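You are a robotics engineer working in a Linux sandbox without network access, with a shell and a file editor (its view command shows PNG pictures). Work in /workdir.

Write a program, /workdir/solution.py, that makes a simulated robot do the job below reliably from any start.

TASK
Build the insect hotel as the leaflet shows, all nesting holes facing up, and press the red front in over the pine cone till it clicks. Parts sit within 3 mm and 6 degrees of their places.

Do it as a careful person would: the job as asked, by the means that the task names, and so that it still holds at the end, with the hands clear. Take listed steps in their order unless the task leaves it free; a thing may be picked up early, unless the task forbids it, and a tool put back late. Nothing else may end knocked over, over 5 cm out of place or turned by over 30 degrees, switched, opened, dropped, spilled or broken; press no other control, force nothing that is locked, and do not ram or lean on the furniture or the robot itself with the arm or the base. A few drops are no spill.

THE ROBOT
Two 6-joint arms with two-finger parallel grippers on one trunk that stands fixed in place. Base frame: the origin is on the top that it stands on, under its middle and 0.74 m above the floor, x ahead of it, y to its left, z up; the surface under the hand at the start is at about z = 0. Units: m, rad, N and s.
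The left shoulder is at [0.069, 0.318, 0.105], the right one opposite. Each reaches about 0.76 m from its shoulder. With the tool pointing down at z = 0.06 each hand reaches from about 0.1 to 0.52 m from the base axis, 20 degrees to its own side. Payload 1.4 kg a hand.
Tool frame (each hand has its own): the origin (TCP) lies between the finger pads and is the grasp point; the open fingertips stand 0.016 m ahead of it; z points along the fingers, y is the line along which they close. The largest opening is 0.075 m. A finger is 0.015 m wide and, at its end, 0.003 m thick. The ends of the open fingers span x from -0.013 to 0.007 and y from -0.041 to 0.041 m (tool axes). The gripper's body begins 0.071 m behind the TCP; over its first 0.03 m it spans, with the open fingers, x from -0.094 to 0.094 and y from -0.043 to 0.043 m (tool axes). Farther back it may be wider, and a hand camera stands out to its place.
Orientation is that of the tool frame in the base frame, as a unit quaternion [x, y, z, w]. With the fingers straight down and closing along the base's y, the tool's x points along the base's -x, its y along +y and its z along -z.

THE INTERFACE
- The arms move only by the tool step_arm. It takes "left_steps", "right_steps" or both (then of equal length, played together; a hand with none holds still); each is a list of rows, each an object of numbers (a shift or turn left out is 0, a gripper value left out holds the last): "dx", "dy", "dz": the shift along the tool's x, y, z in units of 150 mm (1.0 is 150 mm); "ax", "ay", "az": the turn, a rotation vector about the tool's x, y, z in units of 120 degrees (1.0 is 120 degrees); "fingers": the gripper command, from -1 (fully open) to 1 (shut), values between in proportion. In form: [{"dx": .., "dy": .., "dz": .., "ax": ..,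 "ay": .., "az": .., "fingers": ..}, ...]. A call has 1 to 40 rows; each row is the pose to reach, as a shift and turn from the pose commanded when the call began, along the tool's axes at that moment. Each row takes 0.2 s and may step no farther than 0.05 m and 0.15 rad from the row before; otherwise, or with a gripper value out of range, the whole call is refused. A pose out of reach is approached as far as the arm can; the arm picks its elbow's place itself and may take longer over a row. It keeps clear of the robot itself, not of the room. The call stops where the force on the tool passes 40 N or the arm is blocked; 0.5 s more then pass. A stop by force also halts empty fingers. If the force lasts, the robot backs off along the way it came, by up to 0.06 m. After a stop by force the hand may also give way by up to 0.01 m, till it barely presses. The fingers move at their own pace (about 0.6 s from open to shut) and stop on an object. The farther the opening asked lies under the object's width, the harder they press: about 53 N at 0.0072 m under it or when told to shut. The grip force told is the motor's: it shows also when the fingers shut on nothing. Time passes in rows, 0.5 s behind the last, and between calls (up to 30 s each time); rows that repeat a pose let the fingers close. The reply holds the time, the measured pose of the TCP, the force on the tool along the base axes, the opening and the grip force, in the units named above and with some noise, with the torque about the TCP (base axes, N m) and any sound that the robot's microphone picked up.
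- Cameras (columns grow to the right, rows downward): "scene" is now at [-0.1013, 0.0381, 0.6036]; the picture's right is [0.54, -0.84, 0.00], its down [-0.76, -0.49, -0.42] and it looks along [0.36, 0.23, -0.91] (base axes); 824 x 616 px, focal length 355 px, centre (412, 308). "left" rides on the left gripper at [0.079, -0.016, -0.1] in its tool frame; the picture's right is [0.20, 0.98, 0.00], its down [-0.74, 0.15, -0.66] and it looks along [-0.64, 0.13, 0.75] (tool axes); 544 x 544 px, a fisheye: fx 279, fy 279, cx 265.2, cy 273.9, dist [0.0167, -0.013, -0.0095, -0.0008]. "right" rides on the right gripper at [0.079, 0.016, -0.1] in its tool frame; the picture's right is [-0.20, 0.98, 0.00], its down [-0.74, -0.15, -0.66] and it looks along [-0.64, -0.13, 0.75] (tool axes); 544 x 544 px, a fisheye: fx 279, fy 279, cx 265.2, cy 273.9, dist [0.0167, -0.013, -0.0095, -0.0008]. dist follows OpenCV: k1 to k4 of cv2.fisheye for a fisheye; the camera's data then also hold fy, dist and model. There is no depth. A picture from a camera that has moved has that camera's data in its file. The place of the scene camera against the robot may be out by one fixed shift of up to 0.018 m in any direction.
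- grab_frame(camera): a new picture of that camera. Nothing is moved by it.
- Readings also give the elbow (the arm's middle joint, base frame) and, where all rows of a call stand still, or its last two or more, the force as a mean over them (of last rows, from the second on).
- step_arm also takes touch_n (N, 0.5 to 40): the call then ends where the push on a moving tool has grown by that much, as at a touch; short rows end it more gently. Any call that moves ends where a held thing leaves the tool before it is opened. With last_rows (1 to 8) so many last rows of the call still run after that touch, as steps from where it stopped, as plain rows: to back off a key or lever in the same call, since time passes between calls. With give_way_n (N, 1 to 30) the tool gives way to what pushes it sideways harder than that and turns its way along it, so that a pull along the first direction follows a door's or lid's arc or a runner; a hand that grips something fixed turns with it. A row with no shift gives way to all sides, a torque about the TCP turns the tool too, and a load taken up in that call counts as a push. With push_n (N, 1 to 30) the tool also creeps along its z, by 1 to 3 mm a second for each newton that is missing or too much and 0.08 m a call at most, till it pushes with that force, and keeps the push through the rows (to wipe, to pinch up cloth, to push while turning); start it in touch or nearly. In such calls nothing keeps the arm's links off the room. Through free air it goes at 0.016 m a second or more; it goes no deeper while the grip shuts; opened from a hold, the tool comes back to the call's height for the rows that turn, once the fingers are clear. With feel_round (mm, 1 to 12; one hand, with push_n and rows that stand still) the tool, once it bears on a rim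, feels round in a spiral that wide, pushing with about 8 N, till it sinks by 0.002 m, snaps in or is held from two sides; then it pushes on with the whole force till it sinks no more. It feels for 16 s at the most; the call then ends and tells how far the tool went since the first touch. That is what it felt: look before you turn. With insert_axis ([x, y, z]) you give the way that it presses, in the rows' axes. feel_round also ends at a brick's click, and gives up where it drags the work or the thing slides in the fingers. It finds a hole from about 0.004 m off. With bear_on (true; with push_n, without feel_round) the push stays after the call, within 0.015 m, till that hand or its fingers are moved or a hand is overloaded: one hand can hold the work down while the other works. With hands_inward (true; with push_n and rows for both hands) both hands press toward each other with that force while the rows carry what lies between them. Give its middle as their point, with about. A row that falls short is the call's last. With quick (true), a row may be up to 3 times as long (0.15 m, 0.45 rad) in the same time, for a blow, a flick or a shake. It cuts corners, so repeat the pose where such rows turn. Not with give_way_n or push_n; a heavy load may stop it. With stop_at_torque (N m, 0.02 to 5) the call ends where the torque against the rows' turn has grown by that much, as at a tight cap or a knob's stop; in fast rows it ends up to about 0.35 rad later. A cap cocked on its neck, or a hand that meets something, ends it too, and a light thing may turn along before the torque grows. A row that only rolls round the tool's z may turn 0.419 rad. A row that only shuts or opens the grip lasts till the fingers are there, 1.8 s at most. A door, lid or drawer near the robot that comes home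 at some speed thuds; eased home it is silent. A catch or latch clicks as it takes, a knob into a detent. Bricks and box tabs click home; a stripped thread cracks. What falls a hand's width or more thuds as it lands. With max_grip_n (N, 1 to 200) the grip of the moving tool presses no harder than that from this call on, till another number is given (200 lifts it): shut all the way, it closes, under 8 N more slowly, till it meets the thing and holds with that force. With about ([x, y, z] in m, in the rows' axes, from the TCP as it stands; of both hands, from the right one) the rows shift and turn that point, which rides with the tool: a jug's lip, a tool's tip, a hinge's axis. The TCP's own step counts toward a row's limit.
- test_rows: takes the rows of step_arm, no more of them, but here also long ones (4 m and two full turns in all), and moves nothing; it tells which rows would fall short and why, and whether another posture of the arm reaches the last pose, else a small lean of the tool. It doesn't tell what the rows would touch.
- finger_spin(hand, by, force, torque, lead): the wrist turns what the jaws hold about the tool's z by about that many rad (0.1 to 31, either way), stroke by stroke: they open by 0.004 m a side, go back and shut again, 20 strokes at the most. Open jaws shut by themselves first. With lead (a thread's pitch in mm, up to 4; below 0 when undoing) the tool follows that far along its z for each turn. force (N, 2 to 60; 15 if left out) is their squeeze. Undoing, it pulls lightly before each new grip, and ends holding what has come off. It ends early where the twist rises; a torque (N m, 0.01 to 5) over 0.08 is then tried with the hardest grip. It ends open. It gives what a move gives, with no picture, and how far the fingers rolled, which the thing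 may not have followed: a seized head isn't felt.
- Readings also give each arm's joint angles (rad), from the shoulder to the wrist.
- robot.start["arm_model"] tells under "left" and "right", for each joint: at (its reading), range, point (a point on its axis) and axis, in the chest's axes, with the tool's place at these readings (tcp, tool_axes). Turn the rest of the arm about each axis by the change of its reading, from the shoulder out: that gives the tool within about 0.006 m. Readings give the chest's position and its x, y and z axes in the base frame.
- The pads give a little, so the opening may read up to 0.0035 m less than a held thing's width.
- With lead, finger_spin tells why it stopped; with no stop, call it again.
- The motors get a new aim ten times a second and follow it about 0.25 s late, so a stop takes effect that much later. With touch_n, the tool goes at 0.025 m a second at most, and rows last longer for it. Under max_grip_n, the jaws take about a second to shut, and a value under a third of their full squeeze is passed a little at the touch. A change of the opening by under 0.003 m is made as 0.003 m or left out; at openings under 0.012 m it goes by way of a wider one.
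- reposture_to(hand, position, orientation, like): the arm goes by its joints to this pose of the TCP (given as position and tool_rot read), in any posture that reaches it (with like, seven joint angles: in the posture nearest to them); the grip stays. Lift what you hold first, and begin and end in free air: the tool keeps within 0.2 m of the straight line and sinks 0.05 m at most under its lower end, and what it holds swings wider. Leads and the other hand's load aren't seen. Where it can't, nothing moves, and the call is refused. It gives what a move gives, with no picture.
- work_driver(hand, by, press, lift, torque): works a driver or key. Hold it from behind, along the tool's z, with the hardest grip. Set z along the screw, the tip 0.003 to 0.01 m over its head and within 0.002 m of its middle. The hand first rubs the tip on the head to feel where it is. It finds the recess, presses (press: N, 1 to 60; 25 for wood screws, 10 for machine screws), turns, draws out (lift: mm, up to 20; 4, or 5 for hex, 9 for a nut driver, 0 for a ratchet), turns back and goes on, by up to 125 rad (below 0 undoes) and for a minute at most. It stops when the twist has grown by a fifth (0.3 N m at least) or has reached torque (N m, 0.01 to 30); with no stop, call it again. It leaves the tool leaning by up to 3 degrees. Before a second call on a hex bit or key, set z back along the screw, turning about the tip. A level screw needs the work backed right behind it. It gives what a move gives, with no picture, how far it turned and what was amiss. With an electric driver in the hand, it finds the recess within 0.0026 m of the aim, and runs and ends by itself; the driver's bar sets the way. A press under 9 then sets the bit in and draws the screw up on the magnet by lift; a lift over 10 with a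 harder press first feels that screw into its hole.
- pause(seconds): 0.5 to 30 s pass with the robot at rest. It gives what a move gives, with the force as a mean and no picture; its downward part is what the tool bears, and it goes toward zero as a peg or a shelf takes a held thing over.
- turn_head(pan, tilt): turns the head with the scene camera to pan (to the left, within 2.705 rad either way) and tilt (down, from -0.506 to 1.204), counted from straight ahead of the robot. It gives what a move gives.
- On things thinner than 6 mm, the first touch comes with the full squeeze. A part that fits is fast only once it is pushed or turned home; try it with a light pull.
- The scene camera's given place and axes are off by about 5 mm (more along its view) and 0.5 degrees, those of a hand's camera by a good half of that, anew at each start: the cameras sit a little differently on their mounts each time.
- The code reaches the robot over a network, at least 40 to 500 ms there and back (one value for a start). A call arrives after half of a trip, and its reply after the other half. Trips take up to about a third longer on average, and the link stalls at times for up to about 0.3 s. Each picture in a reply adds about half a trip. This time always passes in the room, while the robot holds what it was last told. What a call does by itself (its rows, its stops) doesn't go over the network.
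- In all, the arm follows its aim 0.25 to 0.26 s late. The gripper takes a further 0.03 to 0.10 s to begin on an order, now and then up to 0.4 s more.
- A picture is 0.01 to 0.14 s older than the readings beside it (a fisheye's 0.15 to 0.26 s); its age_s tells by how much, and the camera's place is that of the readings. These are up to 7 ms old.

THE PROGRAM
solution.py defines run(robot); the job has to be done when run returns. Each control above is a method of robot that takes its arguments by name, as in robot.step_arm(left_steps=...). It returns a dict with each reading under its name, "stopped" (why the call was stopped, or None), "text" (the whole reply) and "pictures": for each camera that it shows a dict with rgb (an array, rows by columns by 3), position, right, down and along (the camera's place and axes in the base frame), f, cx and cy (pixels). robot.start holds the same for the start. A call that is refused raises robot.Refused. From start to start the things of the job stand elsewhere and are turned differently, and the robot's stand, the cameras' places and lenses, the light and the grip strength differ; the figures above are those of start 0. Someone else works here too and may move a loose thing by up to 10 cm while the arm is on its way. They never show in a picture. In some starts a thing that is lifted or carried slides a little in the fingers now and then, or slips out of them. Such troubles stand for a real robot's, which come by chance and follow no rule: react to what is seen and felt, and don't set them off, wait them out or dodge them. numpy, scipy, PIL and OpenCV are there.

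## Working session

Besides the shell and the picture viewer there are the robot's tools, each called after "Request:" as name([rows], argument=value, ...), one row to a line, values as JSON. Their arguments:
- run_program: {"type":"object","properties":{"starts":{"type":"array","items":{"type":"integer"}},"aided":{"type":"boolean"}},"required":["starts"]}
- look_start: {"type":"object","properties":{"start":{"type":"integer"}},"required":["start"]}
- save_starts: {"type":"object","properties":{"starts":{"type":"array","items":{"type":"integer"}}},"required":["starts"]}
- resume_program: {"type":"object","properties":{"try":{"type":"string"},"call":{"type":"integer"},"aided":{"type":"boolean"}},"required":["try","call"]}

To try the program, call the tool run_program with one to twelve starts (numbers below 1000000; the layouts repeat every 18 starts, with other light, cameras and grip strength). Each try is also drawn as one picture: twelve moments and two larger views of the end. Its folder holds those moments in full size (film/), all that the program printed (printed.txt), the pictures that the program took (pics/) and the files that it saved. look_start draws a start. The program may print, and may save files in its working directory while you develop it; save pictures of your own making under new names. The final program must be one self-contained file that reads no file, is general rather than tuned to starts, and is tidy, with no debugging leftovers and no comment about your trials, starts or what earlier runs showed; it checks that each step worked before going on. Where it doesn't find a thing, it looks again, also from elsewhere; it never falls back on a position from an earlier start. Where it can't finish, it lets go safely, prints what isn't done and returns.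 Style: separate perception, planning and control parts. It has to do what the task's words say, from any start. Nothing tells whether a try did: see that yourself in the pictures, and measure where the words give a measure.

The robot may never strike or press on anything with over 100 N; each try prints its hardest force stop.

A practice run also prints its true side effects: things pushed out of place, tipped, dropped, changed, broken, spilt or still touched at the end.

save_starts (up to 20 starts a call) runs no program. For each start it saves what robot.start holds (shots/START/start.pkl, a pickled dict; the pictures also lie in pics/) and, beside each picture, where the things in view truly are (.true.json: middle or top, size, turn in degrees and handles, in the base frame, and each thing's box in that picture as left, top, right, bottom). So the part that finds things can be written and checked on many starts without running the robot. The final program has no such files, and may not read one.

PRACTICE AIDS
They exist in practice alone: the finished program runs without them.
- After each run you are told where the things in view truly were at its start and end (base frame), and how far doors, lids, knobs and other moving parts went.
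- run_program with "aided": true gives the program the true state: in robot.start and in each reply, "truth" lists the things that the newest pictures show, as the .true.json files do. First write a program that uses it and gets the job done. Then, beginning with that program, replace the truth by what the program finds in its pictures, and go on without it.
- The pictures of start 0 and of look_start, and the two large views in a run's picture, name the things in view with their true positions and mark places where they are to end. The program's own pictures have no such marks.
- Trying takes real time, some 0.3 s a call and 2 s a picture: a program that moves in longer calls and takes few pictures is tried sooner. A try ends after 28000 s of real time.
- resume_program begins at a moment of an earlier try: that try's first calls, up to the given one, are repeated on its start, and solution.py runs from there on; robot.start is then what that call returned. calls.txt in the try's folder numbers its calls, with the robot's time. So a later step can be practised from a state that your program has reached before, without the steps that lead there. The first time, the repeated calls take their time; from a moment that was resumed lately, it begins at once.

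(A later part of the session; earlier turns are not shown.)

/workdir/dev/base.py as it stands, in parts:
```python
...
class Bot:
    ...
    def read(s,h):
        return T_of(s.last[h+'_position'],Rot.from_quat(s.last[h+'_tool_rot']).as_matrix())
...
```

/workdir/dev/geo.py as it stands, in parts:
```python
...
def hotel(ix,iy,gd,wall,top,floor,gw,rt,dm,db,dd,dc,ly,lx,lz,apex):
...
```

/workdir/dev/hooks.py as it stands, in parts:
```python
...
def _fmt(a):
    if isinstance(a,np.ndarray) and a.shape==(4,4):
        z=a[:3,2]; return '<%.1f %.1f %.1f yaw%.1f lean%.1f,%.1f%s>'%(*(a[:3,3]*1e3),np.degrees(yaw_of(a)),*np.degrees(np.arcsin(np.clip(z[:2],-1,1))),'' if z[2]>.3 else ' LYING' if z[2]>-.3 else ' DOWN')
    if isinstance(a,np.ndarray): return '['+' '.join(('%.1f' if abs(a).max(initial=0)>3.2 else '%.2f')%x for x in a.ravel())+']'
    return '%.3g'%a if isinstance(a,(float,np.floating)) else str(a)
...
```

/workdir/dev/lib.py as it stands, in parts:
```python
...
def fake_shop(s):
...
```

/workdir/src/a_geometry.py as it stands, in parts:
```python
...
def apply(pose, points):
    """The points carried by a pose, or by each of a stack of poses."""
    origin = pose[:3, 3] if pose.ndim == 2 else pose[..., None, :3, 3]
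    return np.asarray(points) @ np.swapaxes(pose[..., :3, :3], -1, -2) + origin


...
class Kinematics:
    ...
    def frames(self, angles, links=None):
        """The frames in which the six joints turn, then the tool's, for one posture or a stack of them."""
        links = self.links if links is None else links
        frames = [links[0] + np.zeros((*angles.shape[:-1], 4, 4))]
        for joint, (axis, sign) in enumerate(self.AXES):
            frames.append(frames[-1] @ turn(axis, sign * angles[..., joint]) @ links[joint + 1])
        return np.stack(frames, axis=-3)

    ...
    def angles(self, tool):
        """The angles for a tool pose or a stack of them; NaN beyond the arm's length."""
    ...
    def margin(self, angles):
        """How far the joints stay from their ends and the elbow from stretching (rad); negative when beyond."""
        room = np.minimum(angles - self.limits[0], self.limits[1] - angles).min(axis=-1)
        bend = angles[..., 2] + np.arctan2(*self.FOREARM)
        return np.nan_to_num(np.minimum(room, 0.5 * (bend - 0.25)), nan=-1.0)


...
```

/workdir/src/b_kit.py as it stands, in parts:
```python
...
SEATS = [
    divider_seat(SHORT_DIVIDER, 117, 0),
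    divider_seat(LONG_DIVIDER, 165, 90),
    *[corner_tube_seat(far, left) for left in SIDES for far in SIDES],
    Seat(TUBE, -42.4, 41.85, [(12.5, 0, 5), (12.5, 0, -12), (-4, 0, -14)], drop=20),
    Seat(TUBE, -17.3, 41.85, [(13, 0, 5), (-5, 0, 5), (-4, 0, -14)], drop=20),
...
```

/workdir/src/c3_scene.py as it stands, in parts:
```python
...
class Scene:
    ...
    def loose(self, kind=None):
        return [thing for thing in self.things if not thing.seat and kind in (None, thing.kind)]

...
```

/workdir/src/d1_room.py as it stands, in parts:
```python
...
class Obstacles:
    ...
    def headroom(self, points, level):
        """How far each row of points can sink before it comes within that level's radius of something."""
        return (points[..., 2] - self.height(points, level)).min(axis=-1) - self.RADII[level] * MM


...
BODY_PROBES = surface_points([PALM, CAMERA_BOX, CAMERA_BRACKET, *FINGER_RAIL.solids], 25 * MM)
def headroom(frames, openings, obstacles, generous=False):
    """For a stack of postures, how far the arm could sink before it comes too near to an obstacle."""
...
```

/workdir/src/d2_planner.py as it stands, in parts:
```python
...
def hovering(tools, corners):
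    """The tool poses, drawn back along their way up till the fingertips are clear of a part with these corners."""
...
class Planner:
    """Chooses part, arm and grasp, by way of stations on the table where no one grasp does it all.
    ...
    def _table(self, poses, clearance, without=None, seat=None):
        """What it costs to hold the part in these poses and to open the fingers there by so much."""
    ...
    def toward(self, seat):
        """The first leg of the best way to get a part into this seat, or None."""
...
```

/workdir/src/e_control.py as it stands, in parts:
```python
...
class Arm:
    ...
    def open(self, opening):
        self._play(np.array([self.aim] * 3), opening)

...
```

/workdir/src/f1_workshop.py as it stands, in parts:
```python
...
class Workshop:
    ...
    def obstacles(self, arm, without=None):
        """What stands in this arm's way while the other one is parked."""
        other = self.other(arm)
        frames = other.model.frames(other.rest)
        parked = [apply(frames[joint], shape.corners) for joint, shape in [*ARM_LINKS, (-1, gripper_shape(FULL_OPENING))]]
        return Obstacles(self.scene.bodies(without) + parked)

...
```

```bash
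cd /workdir && cat src/f2_builder.py dev/hooks.py dev/build.sh dev/plan.py dev/why.py dev/lg.sh dev/x1.py; cat dev/mock.py
```

```text
class Builder:
    """Takes the parts and puts them into the hotel."""

    def __init__(self, shop, lookout):
        self.shop, self.lookout, self.scene = shop, lookout, shop.scene

    def fill(self, seat):
        """Gets a part into the seat, trying anew after each mishap."""
        mishaps = []
        while len(mishaps) < 6:
            try:
                leg = self.plan(seat)
                self.pick(leg)
                if leg.station is None:
                    return self.insert(leg, seat)
                self.put_down(leg.arm, leg.station @ leg.symmetry)
            except Mishap as mishap:
                log("MISHAP", mishap)  # dev
                mishaps.append(mishap)
                self.empty_hands()
        raise mishaps[-1]

    def plan(self, seat):
        kind = seat.kind
        if self.lookout.last_seen or not self.scene.loose(kind):
            self.lookout.survey()
        if not self.scene.loose(kind):
            raise Mishap(f"no {kind.name} is to be found")
        for thing in self.scene.loose(kind):
            self.lookout.find_ends(thing)
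        leg = Planner(self.scene, self.shop.arms, self.shop.obstacles, kind).toward(seat)
        if leg is None:
            raise Mishap(f"no {kind.name} can be reached")
        log("LEG", kind.name, leg.arm.hand, leg.thing.pose, "grasp", leg.thing.pose @ leg.grasp, "to", leg.station)  # dev
        return leg

    def reachable(self, arm, tool, rises):
        """The first of the poses so much higher than this one that the arm reaches."""
        for rise in rises:
            if arm.kinematics.margin(arm.model.angles(shift(z=rise) @ tool)) > 0.01:
                return shift(z=rise) @ tool
        raise Mishap("a pose is out of reach")

    def pick(self, leg):
        arm, thing = leg.arm, leg.thing
        thing.troubles += 1
        hover = hovering(thing.pose @ leg.grasp, apply(thing.pose, thing.kind.shape.corners))
        self.shop.travel(arm, arm.model.angles(self.reachable(arm, hover, (0.02, 0.01, 0))), leg.opening)
        self.lookout.look_closely(arm, thing)
        tool = thing.pose @ leg.grasp
        hover = hovering(tool, apply(thing.pose, thing.kind.shape.corners))
        arm.glide([hover], 6 * MM)
        arm.settle(hover, PINCH[:3, 3], 1.5 * MM)
        arm.glide([tool], 5 * MM)
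        miss = difference(arm.tool, tool)[:3]
        log("at grasp", miss * 1e3, true_state(thing))  # dev
        if np.linalg.norm(miss) > 6 * MM:
            arm.glide([hover], 6 * MM)
            raise Mishap(f"the fingers don't get round the {thing.kind.name}")
        arm.shut(thing.kind.squeeze)
        log("shut", arm.opening * 1e3, leg.width * 1e3, difference(arm.tool, tool) * 1e3)  # dev
        if not -5 * MM < arm.opening - leg.width < 3 * MM:
            arm.open(leg.opening)
            arm.glide([hover], 6 * MM)
            raise Mishap(f"the fingers didn't close on the {thing.kind.name}")
        arm.held, arm.grip, arm.source = thing, inverse(arm.tool) @ thing.pose, thing.pose
        arm.grip[1, 3] = inverse(leg.grasp)[1, 3]
        self.lift(arm)
        self.lookout.look_in_hand(arm, self.shop.hand_view(arm))

    def lift(self, arm):
        """Raises the load straight up until it is clear of its neighbours."""
        points = apply(arm.tool @ arm.grip, arm.held.kind.shape.points)
        rise = max(25 * MM, 8 * MM - self.shop.obstacles(arm, arm.held).headroom(points, 1))
        arm.glide([self.reachable(arm, arm.tool, np.linspace(rise, 0, 8))], 6 * MM)
        self.check_hold(arm)

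    def check_hold(self, arm):
        if arm.opening < 3 * MM:
            thing, arm.held = arm.held, None
            self.lookout.forget(thing)
            raise Mishap(f"the {thing.kind.name} slipped out of the fingers")

    def carry(self, arm, pose):
        """Brings the load to this pose or a little above, and looks how it sits in the hand."""
        self.shop.travel(arm, arm.model.angles(self.reachable(arm, pose @ inverse(arm.grip), (0, -0.005, -0.01))))
        self.check_hold(arm)
        view = self.shop.hand_view(arm)
        self.lookout.look_in_hand(arm, view)
        return view

    def put_down(self, arm, pose):
        thing = arm.held
        self.carry(arm, shift(z=25 * MM) @ pose)
        arm.glide([shift(z=height) @ pose @ inverse(arm.grip) for height in (12 * MM, -3 * MM)])
        log("put down", difference(arm.tool @ arm.grip, pose) * 1e3)  # dev
        thing.pose, thing.troubles = pose, thing.troubles - 1
        self.let_go(arm, Planner.CLEARANCES[0])

    def let_go(self, arm, clearance):
        thing, tool = arm.held, arm.tool
        arm.held = None
        arm.open(arm.opening + 2 * MM + clearance)
        hover = hovering(tool, apply(thing.pose, thing.kind.shape.corners))
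        arm.glide([self.reachable(arm, hover, (0, -0.005)), self.reachable(arm, hover, (0.02, 0.01, 0, -0.005))], 5 * MM)

    def empty_hands(self):
        for arm in self.shop.arms:
            if arm.held:
                arm.held.troubles += 1
                with contextlib.suppress(Mishap):
                    self.check_hold(arm)
                    self.put_down(arm, arm.source)

    def insert(self, leg, seat):
        arm, thing = leg.arm, leg.thing
        for _ in range(3):
            hotel = self.lookout.look_at_hotel(arm, self.carry(arm, self.scene.hotel @ seat.above @ leg.symmetry))
            holding = leg.symmetry @ inverse(arm.grip)
            if self.lead_in(arm, seat, hotel, holding):
                break
            self.lift(arm)
        else:
            raise Mishap(f"the {thing.kind.name} doesn't go in")
        thing.pose, thing.seat = self.scene.hotel @ seat.pose @ leg.symmetry, seat
        if thing.kind is FRONT:
            self.press_home(arm)
        self.let_go(arm, Planner.RELEASE)
        view = self.shop.hand_view(arm)
        hotel = self.lookout.look_at_hotel(arm, view)
        wanted = hotel @ seat.pose @ leg.symmetry
        fit = Fit(thing.kind.shape, wanted, [view.for_edges_of(thing.kind)], spread(2 * MM, 0.03), 6, self.scene.shapes(thing))
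        log("SEATED", thing.kind.name, fit.support, difference(fit.pose, wanted) * 1e3, true_state(thing), view.n)  # dev

    def lead_in(self, arm, seat, hotel, holding):
        """Takes the load along the seat's way and down. Tells whether it went in."""
        lead, way = (inverse(holding) @ seat.lead)[:3, 3], hotel @ seat.way @ holding
        home = hotel @ seat.pose @ holding
        frames = arm.model.frames(arm.model.angles(self.scene.hotel @ seat.pose @ holding)[None])
        room = headroom(frames, arm.opening + 2 * MM + Planner.RELEASE, self.shop.obstacles(arm, arm.held))[0]
        end = shift(z=np.clip(-room, -2 * MM, seat.drop)) @ home
        arm.glide(way[:1], 4 * MM)
        arm.settle(way[0], lead, MM)
        log("  start", (apply(arm.tool, lead) - apply(way[0], lead)) * 1e3, "room", room * 1e3)  # dev
        for step in way[1:-1]:  # dev
            arm.glide([step], 2.5 * MM)  # dev
            log("  step", (apply(arm.tool, lead) - apply(home, lead)) * 1e3, (apply(step, lead) - apply(home, lead)) * 1e3, difference(arm.tool, step)[3:] * 1e3)  # dev
        way = way[-2:]  # dev
        for steps, pace in ((way[1:], 2.5 * MM), ([end], 4 * MM)):
            arm.glide(steps, pace)
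            self.check_hold(arm)
            log("  reached", (apply(arm.tool, lead) - apply(home, lead)) * 1e3, (apply(steps[-1], lead) - apply(home, lead)) * 1e3, difference(arm.tool, steps[-1])[3:] * 1e3, arm.reply[arm.hand + "_wrist_force"])  # dev
            if arm.tool[2, 3] > max(steps[-1][2, 3], home[2, 3]) + 5 * MM:
                return False
        return True

    def press_home(self, arm):
        angles, point = arm.angles, arm.grip[:3, 3]
        for force in (15, 28, 38, 48):
            arm.bear_down(angles, point, [(0, 0, -force)])
            log("  press", force, difference(arm.kinematics.tool(arm.angles), arm.kinematics.tool(angles)) * 1e3, arm.reply["text"][-300:])  # dev
        arm.bear_down(arm.angles, point, [(0, 0, 0)])


def run(robot):
    shop = Workshop(robot)
    views = shop.get_ready()
    lookout = Lookout(shop)
    lookout.survey(views)
    builder = Builder(shop, lookout)
    for seat in chosen_seats(shop):
        try:
            builder.fill(seat)
        except Mishap as mishap:
            log("GIVEN UP", seat.kind.name, mishap)
    for arm in shop.arms:
        shop.park(arm)

import pickle,time,os,traceback
_T0=time.time(); _S=dict(calls=0,views=[],truth={},last=None,n=0)
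def _fmt(a):
    if isinstance(a,np.ndarray) and a.shape==(4,4):
        z=a[:3,2]; return '<%.1f %.1f %.1f yaw%.1f lean%.1f,%.1f%s>'%(*(a[:3,3]*1e3),np.degrees(yaw_of(a)),*np.degrees(np.arcsin(np.clip(z[:2],-1,1))),'' if z[2]>.3 else ' LYING' if z[2]>-.3 else ' DOWN')
    if isinstance(a,np.ndarray): return '['+' '.join(('%.1f' if abs(a).max(initial=0)>3.2 else '%.2f')%x for x in a.ravel())+']'
    return '%.3g'%a if isinstance(a,(float,np.floating)) else str(a)
def log(*a):
    with open('log.txt','a') as f: print('%4d %4.0f'%(_S['calls'],time.time()-_T0),*map(_fmt,a),file=f)
def trace_call(arm,n):
    r=arm.reply; x=[f'{k}: {v}' for k,v in r.items() if v and not k.startswith(('left_','right_','left joints','right joints','chest','head','time','text','truth','pictures','stops so far','stopped in'))]
    if x: log('  !',arm.hand,n,*x)
def keep_view(view,cam):
    view.n=_S['n']; _S['n']+=1; view.cam=cam; view.truth=_S['last'].get('truth'); view.call=_S['calls']; _S['views'].append(view); flush_views(18 if view.n<19 else 1)
def flush_views(keep=0):
    os.makedirs('views',exist_ok=True)
    while len(_S['views'])>keep:
        v=_S['views'].pop(0); d=dict(v.__dict__); d['blockers']=[([s.corners for s in b[0].solids],b[1],b[2]) for b in v.blockers]; d['rgb']=cv2.imencode('.png',v.rgb)[1]; pickle.dump(d,open('views/%03d.pkl'%v.n,'wb'))
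class _Rec:
    def __init__(s,r): s.r=r; s.start=r.start; s.Refused=r.Refused
    def __getattr__(s,n):
        def f(**k):
            _S['calls']+=1; r=getattr(s.r,n)(**k); _S['last']=r; return r
        return f
_run=run
def run(robot):
    try: _run(_Rec(robot))
    except BaseException: log(traceback.format_exc()); raise
    finally:
        import resource; flush_views(); log('end cpu',time.process_time(),'MB',resource.getrusage(0).ru_maxrss//1024)
_START=int(os.getcwd().split('start')[-1]) if 'start' in os.getcwd() else 0
_OFF={0:(.35,.25),1:(.4,.2),7:(.4,.2),13:(.4,.2),4:(.4,.1),8:(.4,.1),11:(.4,.1),12:(.4,.1),16:(.4,-.05),10:(.4,-.1),6:(.4,-.2)}.get(_START%18,(.4,0))
PICK={}
def chosen_seats(shop):
    _S['shop']=shop; return [SEATS[i] for i in PICK.get(_START,range(len(SEATS)))]
def true_state(thing):
    T=_S['last'].get('truth') or []; sc=_S['shop'].scene; k=thing.kind
    H=shift(_OFF[0]-.105,_OFF[1]+.02); mid=(k.shape.corners.min(0)+k.shape.corners.max(0))/2
    p=apply(H@inverse(sc.jig)@thing.pose,mid); c=[t for t in T if t['name']==k.name or k is FRONT and t['name']=='gable front']
    if not c: return ''
    b=min(c,key=lambda t:np.linalg.norm(t['centre']-p)); h=[t for t in T if t['name']=='insect hotel case']
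    return 'TRUE-believed %s tilt %s %s'%(_fmt((b['centre']-p)*1e3),b['tilt'],h and (_fmt((h[0]['centre']-H[:3,3])*1e3),h[0].get('turn',h[0].get('yaw'))))
#!/bin/bash
# build.sh [final]
cd /workdir
if [ "$1" = final ]; then cat src/*.py | grep -v '# dev$' > solution.py; else cat src/*.py dev/hooks.py $1 > solution.py; fi
python -c "compile(open('solution.py').read(),'solution.py','exec')"
exec(open('/workdir/dev/lib.py').read())
def pitch(l): return int(round(np.degrees(np.arctan2(-l.grasp[2,0],-l.grasp[2,2]))))
for s in map(int,sys.argv[1:]):
    shop=fake_shop(s); sc=shop.scene; t=time.process_time(); out=[]
    for seat in SEATS:
        o=seat.kind.name.split()[-1][:3]+':'
        for n in range(6):
            leg=Planner(sc,shop.arms,shop.obstacles,seat.kind).toward(seat)
            if leg is None: o+='NONE'; th=sc.loose(seat.kind)[0]; break
            th=leg.thing; o+=leg.arm.hand[0].upper()+str(pitch(leg))
            if leg.station is None: break
            th.pose=leg.station@leg.symmetry; o+='>' if th.pose[2,2]>.5 else '_'
        th.pose=sc.hotel@seat.pose; th.seat=seat; out.append(o)
    print(s,'%ds'%(time.process_time()-t),' '.join(out),flush=True)
exec(open('/workdir/dev/lib.py').read())
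for s in map(int,sys.argv[1:]):
    shop=fake_shop(s); sc=shop.scene
    for th in sc.things:
        P=Planner(sc,shop.arms,shop.obstacles,th.kind); k=th.kind
        c=P._table(th.pose[None],.008,th)
        if np.isfinite(c).sum()<2:
            print(s,k.name,_fmt(th.pose),np.isfinite(c).sum())
            tools=(th.pose@k.symmetries[:,None]@k.grasps).reshape(-1,4,4); W=np.tile(k.widths,len(k.symmetries))
            ok=(tools[:,2,2]<-.3)&(abs(tools[:,2,1])<.55); tools=tools[ok]; W=W[ok]
            for arm in shop.arms:
                q=arm.model.angles(tools); m=arm.kinematics.margin(q); q2=arm.model.angles(hovering(tools,apply(th.pose,k.shape.corners))); m2=arm.kinematics.margin(q2)
                ob=shop.obstacles(arm,th); F=arm.model.frames(np.nan_to_num(q)); h=headroom(F,W+.008,ob); hb=ob.headroom(apply(tools,BODY_PROBES),2)
                sco=np.minimum(np.minimum(m,m2)-.04,h*10)
                for i in np.argsort(-sco)[:1]:
                    if sco[i]>-.3: print('   ',arm.hand,'q',q[i],'m %.2f %.2f h %.1f body %.1f'%(m[i],m2[i],h[i]*1e3,hb[i]*1e3),_fmt(tools[i]))
#!/bin/bash
# lg.sh RUN START : log without the noise
grep -v "examined\|  marks\|bearings\|  thing\| mount \| plan " /workdir/runs/$(printf %03d $1)_start$2/log.txt | grep -v "[0-9] stops so far\|^[a-z]" | cut -c1-${W:-190}
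PICK.update({17:[15,16,17,18],14:[0,1,8,9,10,11,12,13,14],3:range(8),13:[15,16,17,18,0,1]})
"""mock.py START [extra.py]: runs the dev build against a kinematic stand-in with a crude renderer."""
import sys,os,pickle,glob,shutil
S=int(sys.argv[1]); EXTRA=[os.path.abspath(a) for a in sys.argv[2:]]
exec(open('/workdir/dev/lib.py').read())
COL={'bamboo tube':(170,150,70),'drilled block':(165,120,75),'nesting brick':(190,110,80),'reed bundle':(150,130,70),'pine cone':(80,55,35),'short divider':(200,170,120),'long divider':(200,170,120),'red front':(150,35,30),'roof board':(40,95,50)}
WOOD=(200,170,115)
class Mock:
    class Refused(Exception): pass
    def __init__(s,n):
        shop=fake_shop(n); s.sc=shop.scene; s.start=shop.robot.start; s.K={a.hand:a.kinematics for a in shop.arms}; s.mount={a.hand:a.model.mount for a in shop.arms}
        s.T={a.hand:a.reading for a in shop.arms}; s.w={h:.075 for h in HANDS}; s.held={h:None for h in HANDS}; s.C=dict(s.T); s.rays={}; s.n=0; s.hook=None
    def reply(s,**k):
        r={'stopped':None,'text':''}
        for h in HANDS: r.update({h+'_position':s.T[h][:3,3].tolist(),h+'_tool_rot':Rotation.from_matrix(s.T[h][:3,:3]).as_quat().tolist(),h+'_width':s.w[h],h+'_wrist_force':[0,0,0],h+'_joint angles':[0]*7})
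        return {**r,**k}
    def reposture_to(s,**k): return s.reply()
    def turn_head(s,**k): return s.reply()
    def pause(s,**k): return s.reply()
    def release(s,h):
        th=s.held[h][0]; s.held[h]=None; sc=s.sc; loc=inverse(sc.hotel)@th.pose
        if HOTEL_BULK.distance(np.append(loc[:2,3],.03))<.012: th.pose[2,3]=[x for x in SEATS if x.kind is th.kind][0].pose[2,3]; th.seat=1
        else: th.pose[2,3]+=sc.ground(th.position)-apply(th.pose,th.kind.shape.corners)[:,2].min()
    def step_arm(s,**k):
        s.n+=1; extra={}
        for h in HANDS:
            rows=k.get(h+'_steps') or []; T0=s.C[h]; assert len(rows)<=40
            for r in rows:
                T=T0@nudged(np.eye(4),[r[a]*f for a,f in zip(('dx','dy','dz','ax','ay','az'),[.15]*3+[120*DEG]*3)]); d,a=gap(T,s.C[h])
                if d>.0501 or a>.1501: raise s.Refused('row too long %s %s'%(d,a))
                s.C[h]=T
                if s.held[h]:
                    th=s.held[h][0]; P=T@s.held[h][1]
                    if th.kind is FRONT and P[2,3]<.066 and abs(th.pose[1,3]-s.sc.hotel[1,3])<.03:
                        T=s.T[h]
                        if P[2,3]<.04: extra['sounds']=['a click']
                    else: th.pose=P
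                s.T[h]=T
                if 'fingers' in r:
                    w=(1-r['fingers'])*.0375
                    if s.held[h] and w>s.w[h]: s.release(h)
                    if not s.held[h]:
                        for th in s.sc.things:
                            ys=np.arange(-s.w[h]/2,s.w[h]/2,.0002); ins=ys[th.kind.shape.distance(apply(inverse(th.pose)@T,np.array([[-.001,y,.008] for y in ys]).reshape(-1,3)))<0]
                            if len(ins) and np.ptp(ins)>w: w=np.ptp(ins); s.held[h]=(th,shift(y=-ins.mean())@inverse(T)@th.pose)
                        s.w[h]=w
                pts=apply(T,np.vstack([BODY_PROBES]+[p+np.sign(p[:,1:2])*[0,s.w[h]/2-.01,0] for p in FINGER_PROBES]))
                for sh,p in s.sc.shapes(s.held[h] and s.held[h][0]):
                    if np.linalg.norm(p[:3,3]-T[:3,3])<.3 and not (s.held[h] and s.held[h][0].kind is FRONT):
                        dd=sh.distance(apply(inverse(p),pts)).min()
                        if dd<-.0015: G['log']('HIT',h,p,dd*1e3)
            if rows and s.hook: s.hook(s,h)
        return s.reply(**extra)
    def grab_frame(s,camera):
        pic=dict(s.start['pictures'][camera]); sc=s.sc
        if camera!='scene': P=s.T[camera]@s.mount[camera]; pic.update(position=P[:3,3],right=P[:3,0],down=P[:3,1],along=P[:3,2])
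        v=View(pic); H,W=v.rgb.shape[:2]
        if camera not in s.rays:
            u=(np.dstack(np.meshgrid(np.arange(W),np.arange(H)))-v.centre)/v.focal
            if v.fisheye is None: s.rays[camera]=np.dstack([u,np.ones((H,W))]).astype(np.float32)
            else:
                r=np.linalg.norm(u,axis=2).clip(1e-9); a=np.linspace(0,1.4,500); a=np.interp(r,a*np.polyval([*v.fisheye[::-1],1],a*a),a); s.rays[camera]=np.dstack([u*(np.sin(a)/r)[...,None],np.cos(a)]).astype(np.float32)
        R=s.rays[camera]; img=np.full((H,W,3),180,np.float32); Z=np.full((H,W),9,np.float32)
        items=[(x,sc.jig,(60,62,68) if i==0 else WOOD,()) for i,x in enumerate(TRAY.solids)]+[(x,sc.hotel,WOOD,()) for x in HOTEL.solids]
        items+=[(x,th.pose,WOOD if i==1 and th.kind in(BOARD,FRONT) else (30,8,8) if i>1 and th.kind is FRONT else COL[th.kind.name],th.kind.shape.holes) for th in sc.things for i,x in enumerate(th.kind.shape.solids)]
        items+=[(x,s.T[h],(35,35,38),()) for h in HANDS for x in finger_solids(s.w[h],FINGER_LOOKS)]
        for so,P,c,holes in items:
            cs=apply(P,so.corners); cs=(cs[:,None]+cs[::1+len(cs)//12]).reshape(-1,3)/2; px=v.project(cs); (x0,y0),(x1,y1)=(px.min(0)-8).clip(0).astype(int),(px.max(0)+8).clip(0).astype(int)
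            r=R[y0:y1,x0:x1]
            if not r.size: continue
            M=inverse(P)@v.pose; st=(so.planes[:,:3]@M[:3,3]+so.planes[:,3]).astype(np.float32); sl=r@(so.planes[:,:3]@M[:3,:3]).T.astype(np.float32)
            with np.errstate(all='ignore'): t=-st/sl
            te=np.where(sl<0,t,-1); f=te.argmax(2); te=te.max(2); hit=(te>0)&(te<np.where(sl>=0,t,9).min(2))&(te<Z[y0:y1,x0:x1])
            sh=(.62+.45*(so.planes[:,:3]@P[:3,:3].T@unit(np.array([-.4,.25,1]))))[f[hit]]; q=M[:3,3]+te[hit][:,None]*(r[hit]@M[:3,:3].T)
            for ho in holes: sh[(np.linalg.norm(q[:,:2]-ho[:2],axis=1)<ho[3])&(q[:,2]>ho[2]-2e-4)]=.15
            img[y0:y1,x0:x1][hit]=sh[:,None]*c; Z[y0:y1,x0:x1][hit]=te[hit]
        pic['rgb']=(cv2.GaussianBlur(img,(0,0),.7)+np.random.normal(0,2,img.shape)).clip(0,255).astype(np.uint8)
        return s.reply(pictures={camera:pic})
robot=Mock(S%18); D='/tmp/mock/m_start%d'%S; shutil.rmtree(D,ignore_errors=True); os.makedirs(D); os.chdir(D); G={'MOCK':robot,'M':globals()}
for f in sorted(glob.glob('/workdir/src/*.py'))+['/workdir/dev/hooks.py']+EXTRA: exec(compile(open(f).read(),f,'exec'),G)
if not os.environ.get('KEEP'): G['flush_views']=lambda keep=0:G['_S']['views'].clear()
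G['run'](robot); bad=[]
for i,seat in enumerate(SEATS):
    d=min(np.linalg.norm((robot.sc.hotel@seat.pose)[:3,3]-t.position)+.05*(1-t.pose[2,2]) for t in robot.sc.things if t.kind is seat.kind)
    if d>.003: bad.append((i,round(d*1e3)))
L=open('log.txt').read(); print('mock',S,'calls',G['_S']['calls'],'cpu %d'%time.process_time(),'bad',bad,'mishaps',L.count('MISHAP'),'hits',L.count('HIT'))
```

```bash
cd /workdir && cat dev/lib.py dev/det.py dev/detall.sh dev/show.py; ls runs | tr '\n' ' '; ls bak; ls runs/013_start13
```

```text
import glob,pickle,sys,time,json,os
os.environ.setdefault('OMP_NUM_THREADS','1'); os.environ.setdefault('OPENBLAS_NUM_THREADS','1')
for _f in sorted(glob.glob('/workdir/src/*.py')): exec(compile(open(_f).read(),_f,'exec'))
np.set_printoptions(precision=2,suppress=True,linewidth=200)
OFF={0:(.35,.25),1:(.4,.2),7:(.4,.2),13:(.4,.2),4:(.4,.1),8:(.4,.1),11:(.4,.1),12:(.4,.1),16:(.4,-.05),10:(.4,-.1),6:(.4,-.2)}
def true_hotel(s): o=OFF.get(s%18,(.4,0)); return shift(o[0]-.105,o[1]+.02)
BYNAME={k.name:k for k in KINDS}
def draw(v,items,sc=1,gam=1):
    im=cv2.resize((255*(v.rgb/255.)**gam).astype(np.uint8),None,fx=sc,fy=sc,interpolation=cv2.INTER_CUBIC)
    for n,it in enumerate(items):
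        for u in v.outline(*it)[2]: cv2.circle(im,tuple((((u+.5)*sc-.5)*16).round().astype(int)),8,[(0,255,255),(255,0,255),(0,255,0),(0,0,255)][n%4],-1,cv2.LINE_AA,4)
    return np.ascontiguousarray(im[...,::-1])
def sheet(ims,cols,out='/workdir/view/a.png'):
    h,w=max(i.shape[0] for i in ims),max(i.shape[1] for i in ims); ims=[np.pad(i,((0,h-i.shape[0]),(0,w-i.shape[1]),(0,0))) for i in ims]
    while len(ims)%cols: ims.append(ims[0]*0)
    cv2.imwrite(out,np.vstack([np.hstack(ims[i:i+cols]) for i in range(0,len(ims),cols)]))
_SH={}
def load_view(f):
    d=pickle.load(open(f,'rb')); v=View.__new__(View); v.__dict__=d; v.rgb=cv2.imdecode(d['rgb'],-1); bl=[]
    for cs,p,g in d['blockers']:
        k=np.vstack(cs).tobytes()
        if k not in _SH: _SH[k]=Shape([Solid(c) for c in cs],spacing=1)
        bl.append((_SH[k],p,g))
    v.blockers=bl; return v
def rundir(s,n=None): return sorted(glob.glob('/workdir/runs/%s_start%d'%('%03d'%n if n else '*',s)))[-1]
def survey_dir(s): return rundir(s,9 if s in(0,5) else 10 if s in(2,3,4,6,7,8,9) else 11)
def run_hotel(d):
    w=[l for l in open(d+'/log.txt') if ' hotel <' in l][0].split('<')[1].split(); return level_pose(float(w[0])*MM,float(w[1])*MM,0,float(w[3][3:])*DEG)
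def load_run(d): return run_hotel(d),[load_view(f) for f in sorted(glob.glob(d+'/views/*.pkl'))]
exec(open('/workdir/dev/hooks.py').read().split('def log')[0])
VERB=[os.environ.get('V')]
def log(*a):
    if VERB[0]: print(*map(_fmt,a))
def all_truth(s,V,H):
    out=[]
    for v in V[::-1]:
        for t in v.truth or []:
            if t['name'] in [*BYNAME,'gable front'] and not any(o['name']==t['name'] and np.linalg.norm(np.subtract(o['centre'],t['centre']))<.01 for o in out): out.append(dict(t))
    for t in out: t['p']=apply(H@inverse(true_hotel(s)),t['centre']); t['kind']=BYNAME.get(t['name'],FRONT)
    return out
def repose(H,V):
    for v in V[17:]:
        f=Fit(TRAY,H,[v],carried(spread(2*MM,.006),v.pose,H),12,[(HOTEL,H)]); log('    marks tray',f.support,f.count)
        if f.support>.4: v.pose=H@inverse(f.pose)@v.pose
class FakeRobot:
    def __init__(s,n): s.start=pickle.load(open('/workdir/shots/%d/start.pkl'%n,'rb'))
    def grab_frame(s,camera): return s.start
def fake_shop(s):
    shop=Workshop(FakeRobot(s)); shop.scene=sc=Scene(true_hotel(s)); M=true_hotel(s)@inverse(run_hotel(survey_dir(s)))
    for n,p in pickle.load(open('/workdir/dev/scene%d.pkl'%s,'rb')):
        p=M@p; k=BYNAME[n]
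        if k is BOARD and p[0,0]<0: p=p@turn(2,np.pi)
        if abs(p[2,2])<.5 and sc.off_the_mat(apply(p,[0,0,.03]))<sc.off_the_mat(p[:3,3]): p=p@UPSIDE_DOWN
        sc.things.append(Thing(k,p))
    while sc.missing(TUBE): sc.things.append(Thing(TUBE,make_pose({0:(.3,.649,.046),7:(.245,.57,.046)}[s])))
    return shop
exec(open('/workdir/dev/lib.py').read())
for s in map(int,sys.argv[1:]):
    H,V=load_run(survey_dir(s)); repose(H,V); t=time.process_time(); sc=Scene(H); F=Finder(sc,V); ts=[]
    for k in KINDS: F.find(k); ts.append(round(time.process_time()-t))
    for th in sc.things: th.turn_right_way_round(V,sc.shapes(th))
    print('   ends unknown',[(th.kind.name,round(th.pose[2,2])) for th in sc.things if not th.ends_known or th.pose[2,2]<-.5 or th.kind is BOARD and th.pose[0,0]<0])
    T=all_truth(s,V,H); print('== start',s,ts,'missing',[(k.name,sc.missing(k)) for k in KINDS if sc.missing(k)]); errs=[]
    for th in sc.things:
        c=[t for t in T if t['kind'] is th.kind]; p=apply(th.pose,(th.kind.shape.corners.min(0)+th.kind.shape.corners.max(0))/2)
        b=min(c,key=lambda t:np.linalg.norm(t['p']-p),default=None)
        if b is None or (np.linalg.norm(b['p']-p)>.04 and len(c)<sum(x.kind is th.kind for x in SEATS)):
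            if th.kind not in (FRONT,BOARD): print('   no truth',th.kind.name,_fmt(th.pose))
            continue
        e=(p-b['p'])*1e3; tilt=np.degrees(np.arccos(abs(th.pose[2,2]))); errs.append(np.linalg.norm(e))
        if np.linalg.norm(e)>3.5 or abs(tilt-min(b['tilt'],180-b['tilt']))>5: print('   BAD',th.kind.name,_fmt(th.pose),e,'tilt',b['tilt'],b['centre'])
    print('   median err',np.median(errs)); pickle.dump([(th.kind.name,th.pose) for th in sc.things],open('/workdir/dev/scene%d.pkl'%s,'wb'))
cd /workdir
(V=1 python dev/det.py 0 1 2 3 4 5 6 7 8 > /tmp/a.txt & V=1 python dev/det.py 9 10 11 12 13 14 15 16 17 > /tmp/b.txt; wait); cat /tmp/a.txt /tmp/b.txt | grep -v 'examined\|marks\|median'
exec(open('/workdir/dev/lib.py').read())
def crop(v,p,items,half=60,sc=2,gam=.7):
    im=np.pad(draw(v,items,sc,gam),((half*sc,)*2,(half*sc,)*2,(0,0))); u=(v.project(p)*sc).astype(int).clip(0,None)
    return im[u[1]:u[1]+2*half*sc,u[0]:u[0]+2*half*sc]
if __name__=='__main__':
  ims=[]
  for s in map(int,sys.argv[1:]):
    H,V=load_run(survey_dir(s)); T=all_truth(s,V,H); S=[(BYNAME[n],p) for n,p in pickle.load(open('/workdir/dev/scene%d.pkl'%s,'rb'))]
    for t in T:
        if not any(k is t['kind'] and np.linalg.norm(apply(p,(k.shape.corners.min(0)+k.shape.corners.max(0))/2)-t['p'])<.0035 for k,p in S):
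            print(s,t['name'],t['centre'],t['tilt']); vs=best_views(V,t['kind'].shape,make_pose(t['p']),[(HOTEL,H)])
            row=[crop(v,t['p'],[(k.shape,p) for k,p in S]) for v in vs]; ims+=row+[np.zeros((240,240,3),np.uint8)]*(4-len(row))
  sheet(ims,8)
002_start17 003_start17 004_start17 005_start2 005_start5 005_start9 006_start3 006_start8 007_start17 007_start35 008_start17 009_start0 009_start5 010_start1 010_start2 010_start3 010_start4 010_start6 010_start7 010_start8 010_start9 011_start1 011_start10 011_start11 011_start12 011_start13 011_start14 011_start15 011_start16 011_start17 012_start13 012_start14 012_start17 012_start3 013_start13 013_start14 013_start17 013_start3 014_start13 014_start14 014_start17 src_013
src_1400
calls.txt
film
film.png
log.txt
pics
printed.txt
solution.py
views
```

View /workdir/start0/pics/000_scene.png

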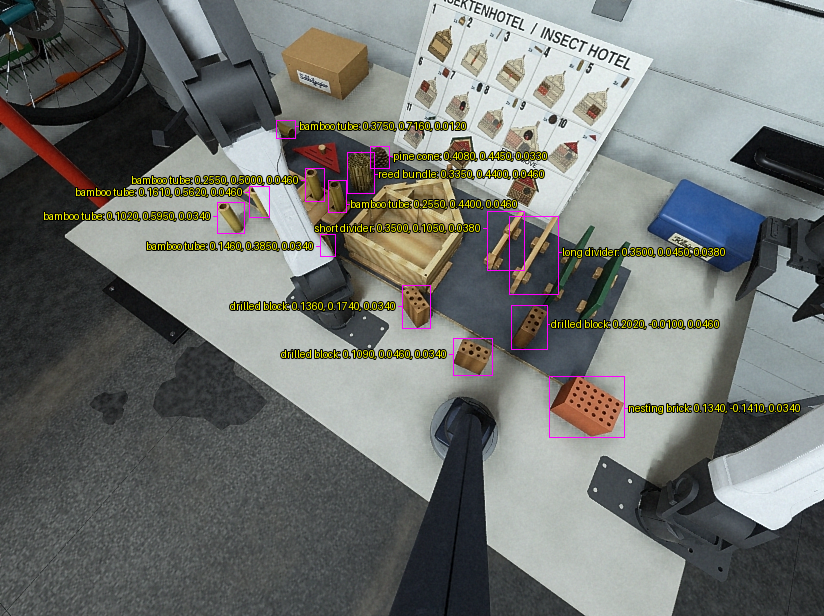

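```bash
cd /workdir && cp -r src bak/src_1540 && (python dev/why.py 0 1 5 7 8 > /tmp/a.txt & python dev/why.py 9 10 11 15 > /tmp/b.txt; wait); cat /tmp/a.txt /tmp/b.txt
```

```text
0 bamboo tube <375.5 715.7 11.8 yaw84.4 lean0.9,89.1 LYING> 0
    left q [ 0.9   0.87 -0.54 -0.76 -0.31 -0.59] m 0.27 0.21 h -0.3 body 16.3 <375.8 738.8 18.3 yaw-90.9 lean0.5,30.1 DOWN>
1 bamboo tube <531.6 523.9 12.1 yaw-4.2 lean89.8,0.1 LYING> 0
    left q [ 0.51  0.67 -0.17 -0.97  0.25  0.45] m 0.46 0.40 h -4.1 body 2.4 <508.8 523.9 14.5 yaw-179.8 lean30.2,0.1 DOWN>
5 bamboo tube <165.1 315.4 11.7 yaw174.1 lean-89.9,0.1 LYING> 0
    left q [ 0.07  0.12  0.8  -0.39 -0.04  0.06] m 0.36 0.22 h -8.4 body -8.2 <148.3 315.4 23.2 yaw179.9 lean-30.1,0.1 DOWN>
7 bamboo tube <535.7 557.0 12.1 yaw-179.8 lean88.4,1.6 LYING> 0
    left q [ 0.59  0.64 -0.04 -1.21  0.35  0.45] m 0.52 0.47 h -10.7 body -10.7 <511.8 556.4 13.6 yaw-178.4 lean39.9,1.1 DOWN>
7 bamboo tube <277.0 662.9 11.8 yaw-45.7 lean-3.2,86.8 LYING> 1
    left q [ 1.11  0.93 -0.67 -0.25  0.   -0.51] m 0.20 0.08 h 2.7 body 28.8 <275.5 689.9 19.7 yaw-86.8 lean0.0,-0.0 DOWN>
8 bamboo tube <160.6 235.7 12.0 yaw-68.4 lean-87.5,2.5 LYING> 0
    left q [-0.41 -0.27  0.94 -0.51  0.06 -0.36] m 0.48 0.34 h -26.2 body -26.2 <141.0 236.5 24.0 yaw177.5 lean-10.0,0.4 DOWN>
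9 drilled block <156.9 196.4 11.7 yaw71.8 lean-71.8,18.2 LYING> 0
    left q [-0.69 -0.17  0.87 -0.54  0.06 -0.37] m 0.50 0.37 h -26.4 body -26.4 <138.3 202.5 23.8 yaw161.8 lean-9.4,3.2 DOWN>
10 bamboo tube <170.3 285.5 11.1 yaw25.6 lean-87.6,-2.4 LYING> 0
    left q [ 0.11  0.14  0.83 -0.41  0.19  0.19] m 0.38 0.22 h -12.0 body -12.0 <145.3 286.3 18.3 yaw174.0 lean-29.3,-14.2 DOWN>
11 bamboo tube <160.9 350.5 11.7 yaw-174.4 lean-89.7,0.3 LYING> 0
    left q [ 0.84 -0.06  0.86 -0.39  0.34  0.92] m 0.36 0.23 h -0.7 body 0.8 <140.0 356.6 22.2 yaw179.7 lean-0.3,-30.0 DOWN>
11 bamboo tube <522.2 385.8 23.1 yaw53.9 lean70.1,0.5> 0
    left q [ 0.14  0.44  0.2  -1.17 -0.1   0.14] m 0.64 0.57 h -12.2 body -12.2 <501.8 385.0 19.6 yaw178.7 lean29.5,9.7 DOWN>
15 nesting brick <172.9 -283.5 34.2 yaw-179.4 lean0.5,0.0> 1
    right q [-0.95  0.21  0.84 -0.27 -0.45  0.43] m 0.23 0.04 h 4.7 body 4.7 <173.3 -304.9 56.1 yaw90.0 lean-0.8,50.0 DOWN>
15 bamboo tube <174.3 315.5 12.0 yaw-0.6 lean-83.8,-6.2 LYING> 0
    left q [ 0.13 -0.07  0.89 -0.47 -0.01  0.02] m 0.43 0.27 h -18.4 body -18.4 <148.2 312.7 19.9 yaw-173.8 lean-19.9,-2.1 DOWN>
```

```bash
cd /workdir && cat > dev/plan.py <<'EOF'
exec(open('/workdir/dev/lib.py').read())
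def pitch(l): return int(round(np.degrees(np.arccos(-(l.thing.pose@l.grasp)[2,2]))))
def why(shop,th):
    k=th.kind; P=Planner(shop.scene,shop.arms,shop.obstacles,k)
    print('   ',k.name,_fmt(th.pose),np.isfinite(P._table(th.pose[None],.008,th)).sum())
    tools=(th.pose@k.symmetries[:,None]@k.grasps).reshape(-1,4,4); W=np.tile(k.widths,len(k.symmetries))
    ok=(tools[:,2,2]<-.3)&(abs(tools[:,2,1])<.55); tools=tools[ok]; W=W[ok]
    for arm in shop.arms:
        q=arm.model.angles(tools); m=arm.kinematics.margin(q); q2=arm.model.angles(hovering(tools,apply(th.pose,k.shape.corners))); m2=arm.kinematics.margin(q2)
        ob=shop.obstacles(arm,th); F=arm.model.frames(np.nan_to_num(q)); h=headroom(F,np.minimum(W+.008,.075),ob); hb=ob.headroom(apply(tools,BODY_PROBES),2)
        sco=np.minimum(np.minimum(m,m2)-.04,h*10)
        for i in np.argsort(-sco)[:2]:
            if sco[i]>-.4: print('      ',arm.hand,'q',q[i],'m %.2f %.2f h %.1f body %.1f'%(m[i],m2[i],h[i]*1e3,hb[i]*1e3),_fmt(tools[i]))
for s in map(int,sys.argv[1:]):
    shop=fake_shop(s); sc=shop.scene; t=time.process_time(); out=[]
    for seat in SEATS:
        o=seat.kind.name.split()[-1][:3]+':'
        for n in range(6):
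            leg=Planner(sc,shop.arms,shop.obstacles,seat.kind).toward(seat)
            if leg is None: o+='NONE'; th=sc.loose(seat.kind)[0]; why(shop,th); break
            th=leg.thing; o+=leg.arm.hand[0].upper()+str(pitch(leg))+('w' if leg.width>.06 else '')
            if leg.station is None: o+='/%d'%round(np.degrees(np.arccos(-leg.grasp[2,2]))) if th.pose[2,2]<.9 else ''; break
            th.pose=leg.station@leg.symmetry; o+='>' if th.pose[2,2]>.5 else '_'
        th.pose=sc.hotel@seat.pose; th.seat=seat; out.append(o)
    print(s,'%ds'%(time.process_time()-t),' '.join(out),flush=True)
EOF
rm dev/why.py; (python dev/plan.py 0 1 5 7 8 > /tmp/a.txt & python dev/plan.py 9 10 11 15 > /tmp/b.txt; wait); cat /tmp/a.txt /tmp/b.txt
```

```text
    bamboo tube <375.5 715.7 11.8 yaw84.4 lean0.9,89.1 LYING> 0
       left q [ 0.9   0.87 -0.54 -0.76 -0.31 -0.59] m 0.27 0.21 h -0.3 body 16.3 <375.8 738.8 18.3 yaw-90.9 lean0.5,30.1 DOWN>
       left q [ 1.01  0.87 -0.53 -0.77  0.03 -0.6 ] m 0.28 0.24 h -3.3 body 26.2 <374.0 740.1 18.8 yaw-85.5 lean14.4,19.9 DOWN>
0 13s div:L10 div:L20 tub:L9 tub:L10 tub:L11 tub:L11 tub:L21 tub:L11 blo:L10 blo:L20 blo:L1 bri:L10 bun:L10 tub:L0 tub:NONE con:L20 fro:L10 boa:L20 boa:R10>L10
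    bamboo tube <531.6 523.9 12.1 yaw-4.2 lean89.8,0.1 LYING> 0
       left q [ 0.51  0.67 -0.17 -0.97  0.25  0.45] m 0.46 0.40 h -4.1 body 2.4 <508.8 523.9 14.5 yaw-179.8 lean30.2,0.1 DOWN>
       left q [ 0.54  0.56  0.08 -1.27  0.34  0.43] m 0.58 0.54 h -11.2 body -11.2 <507.7 523.9 13.5 yaw-179.8 lean40.2,0.1 DOWN>
1 17s div:L10 div:L10 tub:L10 tub:L10 tub:L11 tub:L11 tub:L10 tub:L20/70 blo:L11 blo:L10 blo:L0 bri:L30 bun:L10 tub:L0_R30/60 tub:NONE con:L20 fro:L10 boa:L30 boa:R10>L20
    bamboo tube <165.1 315.4 11.7 yaw174.1 lean-89.9,0.1 LYING> 0
       left q [ 0.07  0.06  0.74 -0.45 -0.02  0.07] m 0.42 0.29 h -0.5 body 12.0 <184.9 315.4 23.6 yaw179.9 lean-20.1,0.0 DOWN>
       left q [ 0.24  0.11  0.72 -0.42  0.15  0.32] m 0.39 0.26 h -7.1 body -7.1 <184.9 318.4 23.2 yaw174.5 lean-20.1,-14.0 DOWN>
5 20s div:R10 div:R10 tub:L10 tub:L20 tub:L11 tub:L21 tub:L21 tub:L20/70 blo:R10 blo:R10 blo:R10_R30/60 bri:R10w_L50w_L60/30 bun:L10 tub:L20/70 tub:NONE con:L20 fro:L20 boa:R0>L20 boa:R10>R20
    bamboo tube <535.7 557.0 12.1 yaw-179.8 lean88.4,1.6 LYING> 0
       left q [ 0.59  0.64 -0.04 -1.21  0.35  0.45] m 0.52 0.47 h -10.7 body -10.7 <511.8 556.4 13.6 yaw-178.4 lean39.9,1.1 DOWN>
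       left q [ 0.56  0.76 -0.31 -0.9   0.26  0.47] m 0.38 0.33 h -17.7 body -17.7 <512.8 556.4 14.6 yaw-178.4 lean29.9,0.8 DOWN>
7 17s div:L10 div:L10 tub:L10 tub:L10 tub:L11 tub:L11 tub:L10 tub:L10 blo:L10 blo:L9 blo:L9 bri:L8 bun:L10 tub:L10_R20/70 tub:NONE con:L20 fro:L10 boa:L30 boa:R10>L20
    bamboo tube <160.6 235.7 12.0 yaw-68.4 lean-87.5,2.5 LYING> 0
       left q [-1.21 -0.19  0.95 -0.41 -0.52 -1.17] m 0.37 0.24 h -2.6 body 18.6 <136.7 231.1 21.6 yaw167.2 lean21.2,27.0 DOWN>
       left q [-1.08 -0.13  0.92 -0.41 -0.41 -1.07] m 0.37 0.23 h -5.1 body 11.8 <130.1 233.1 18.6 yaw172.5 lean11.2,29.0 DOWN>
       right q [ 1.39  0.65 -0.06 -1.12  0.11  1.45] m 0.51 0.53 h -20.1 body -20.1 <130.1 233.1 18.6 yaw172.5 lean11.2,29.0 DOWN>
       right q [ 1.37  0.64 -0.06 -1.12  0.1   1.44] m 0.51 0.53 h -32.8 body -32.8 <138.0 230.8 22.1 yaw172.5 lean11.2,29.0 DOWN>
8 13s div:L20 div:R10 tub:L10 tub:L10 tub:L10 tub:L9 tub:L20 tub:L10 blo:L10 blo:R20 blo:R20 bri:L30 bun:L10 tub:L21 tub:NONE con:L20 fro:L10 boa:L60 boa:R10>R30
    drilled block <156.9 196.4 11.7 yaw71.8 lean-71.8,18.2 LYING> 0
       left q [-0.65  0.    0.82 -0.49  0.11 -0.32] m 0.45 0.30 h -18.7 body -18.7 <132.0 204.6 19.6 yaw161.8 lean-18.8,6.2 DOWN>
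       left q [-0.69 -0.17  0.87 -0.54  0.06 -0.37] m 0.50 0.37 h -26.4 body -26.4 <138.3 202.5 23.8 yaw161.8 lean-9.4,3.2 DOWN>
       right q [ 1.28  1.04 -0.84 -0.23 -0.7  -1.54] m 0.12 0.01 h -11.2 body -11.2 <135.9 203.3 17.2 yaw-18.1 lean-37.5,11.7 DOWN>
       right q [ 1.22  1.07 -0.83 -0.21 -0.87 -1.61] m 0.13 0.01 h -36.5 body -36.5 <136.7 203.0 16.1 yaw-18.1 lean-46.6,13.9 DOWN>
9 15s div:R10 div:R10 tub:L10 tub:L19 tub:L10 tub:L20 tub:L20 tub:L11 blo:R10 blo:R0 blo:NONE bri:R1>L10 bun:L10 tub:L20 tub:L30 con:L20 fro:L20 boa:R1>L20 boa:R10>R20
    bamboo tube <170.3 285.5 11.1 yaw25.6 lean-87.6,-2.4 LYING> 0
       left q [-0.04  0.08  0.73 -0.46  0.03 -0.08] m 0.42 0.29 h -1.0 body 11.6 <190.0 286.3 23.0 yaw-177.6 lean-19.9,-0.8 DOWN>
       left q [ 0.13  0.1   0.73 -0.45  0.21  0.18] m 0.41 0.28 h -2.3 body 11.6 <189.9 289.4 22.6 yaw177.1 lean-19.3,-14.9 DOWN>
       right q [ 1.23  1.18 -1.04 -0.42 -0.68 -2.01] m 0.02 0.04 h -13.6 body -13.6 <193.2 285.2 13.2 yaw18.5 lean-31.2,24.3 DOWN>
10 16s div:R10 div:R10 tub:R20 tub:R20 tub:L21 tub:L21 tub:L21 tub:L20 blo:R10 blo:R10 blo:R11 bri:R26 bun:L30 tub:L30/60 tub:NONE con:L19>R20 fro:L1>R10 boa:R20>L20 boa:R10>R10
    bamboo tube <522.2 385.8 23.1 yaw53.9 lean70.1,0.5> 0
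       left q [ 0.25  0.47  0.13 -1.09  0.21  0.2 ] m 0.61 0.53 h -0.3 body 5.5 <501.8 386.0 19.7 yaw-178.3 lean29.9,-5.0 DOWN>
       left q [ 0.27  0.36  0.37 -1.4   0.25  0.17] m 0.72 0.66 h -2.3 body -2.3 <500.7 385.9 18.7 yaw-177.0 lean39.9,-4.7 DOWN>
11 23s div:L20 div:R10 tub:L10 tub:L11 tub:L11 tub:L11 tub:L30/60 tub:L0_L30/60 blo:L10 blo:R20 blo:R20 bri:R0>L0 bun:L10 tub:L20_L30/60 tub:NONE con:L20 fro:L20 boa:L60 boa:R10>R30
    bamboo tube <174.3 315.5 12.0 yaw-0.6 lean-83.8,-6.2 LYING> 0
       left q [ 0.12  0.09  0.7  -0.45 -0.    0.01] m 0.41 0.28 h -2.4 body 12.5 <193.9 317.7 23.9 yaw-173.8 lean-19.9,-2.1 DOWN>
       left q [-0.09 -0.05  0.8  -0.52 -0.22 -0.24] m 0.48 0.35 h -4.2 body -4.2 <192.9 314.4 23.7 yaw-171.2 lean-11.5,13.6 DOWN>
15 18s div:R10 div:R10 tub:L10 tub:L20 tub:L11 tub:L21 tub:L21 tub:L11 blo:R10 blo:R10 blo:R11>R10 bri:R40>R30 bun:L10 tub:R30 tub:NONE con:L20 fro:L20 boa:R0>L20 boa:R10>R20
```

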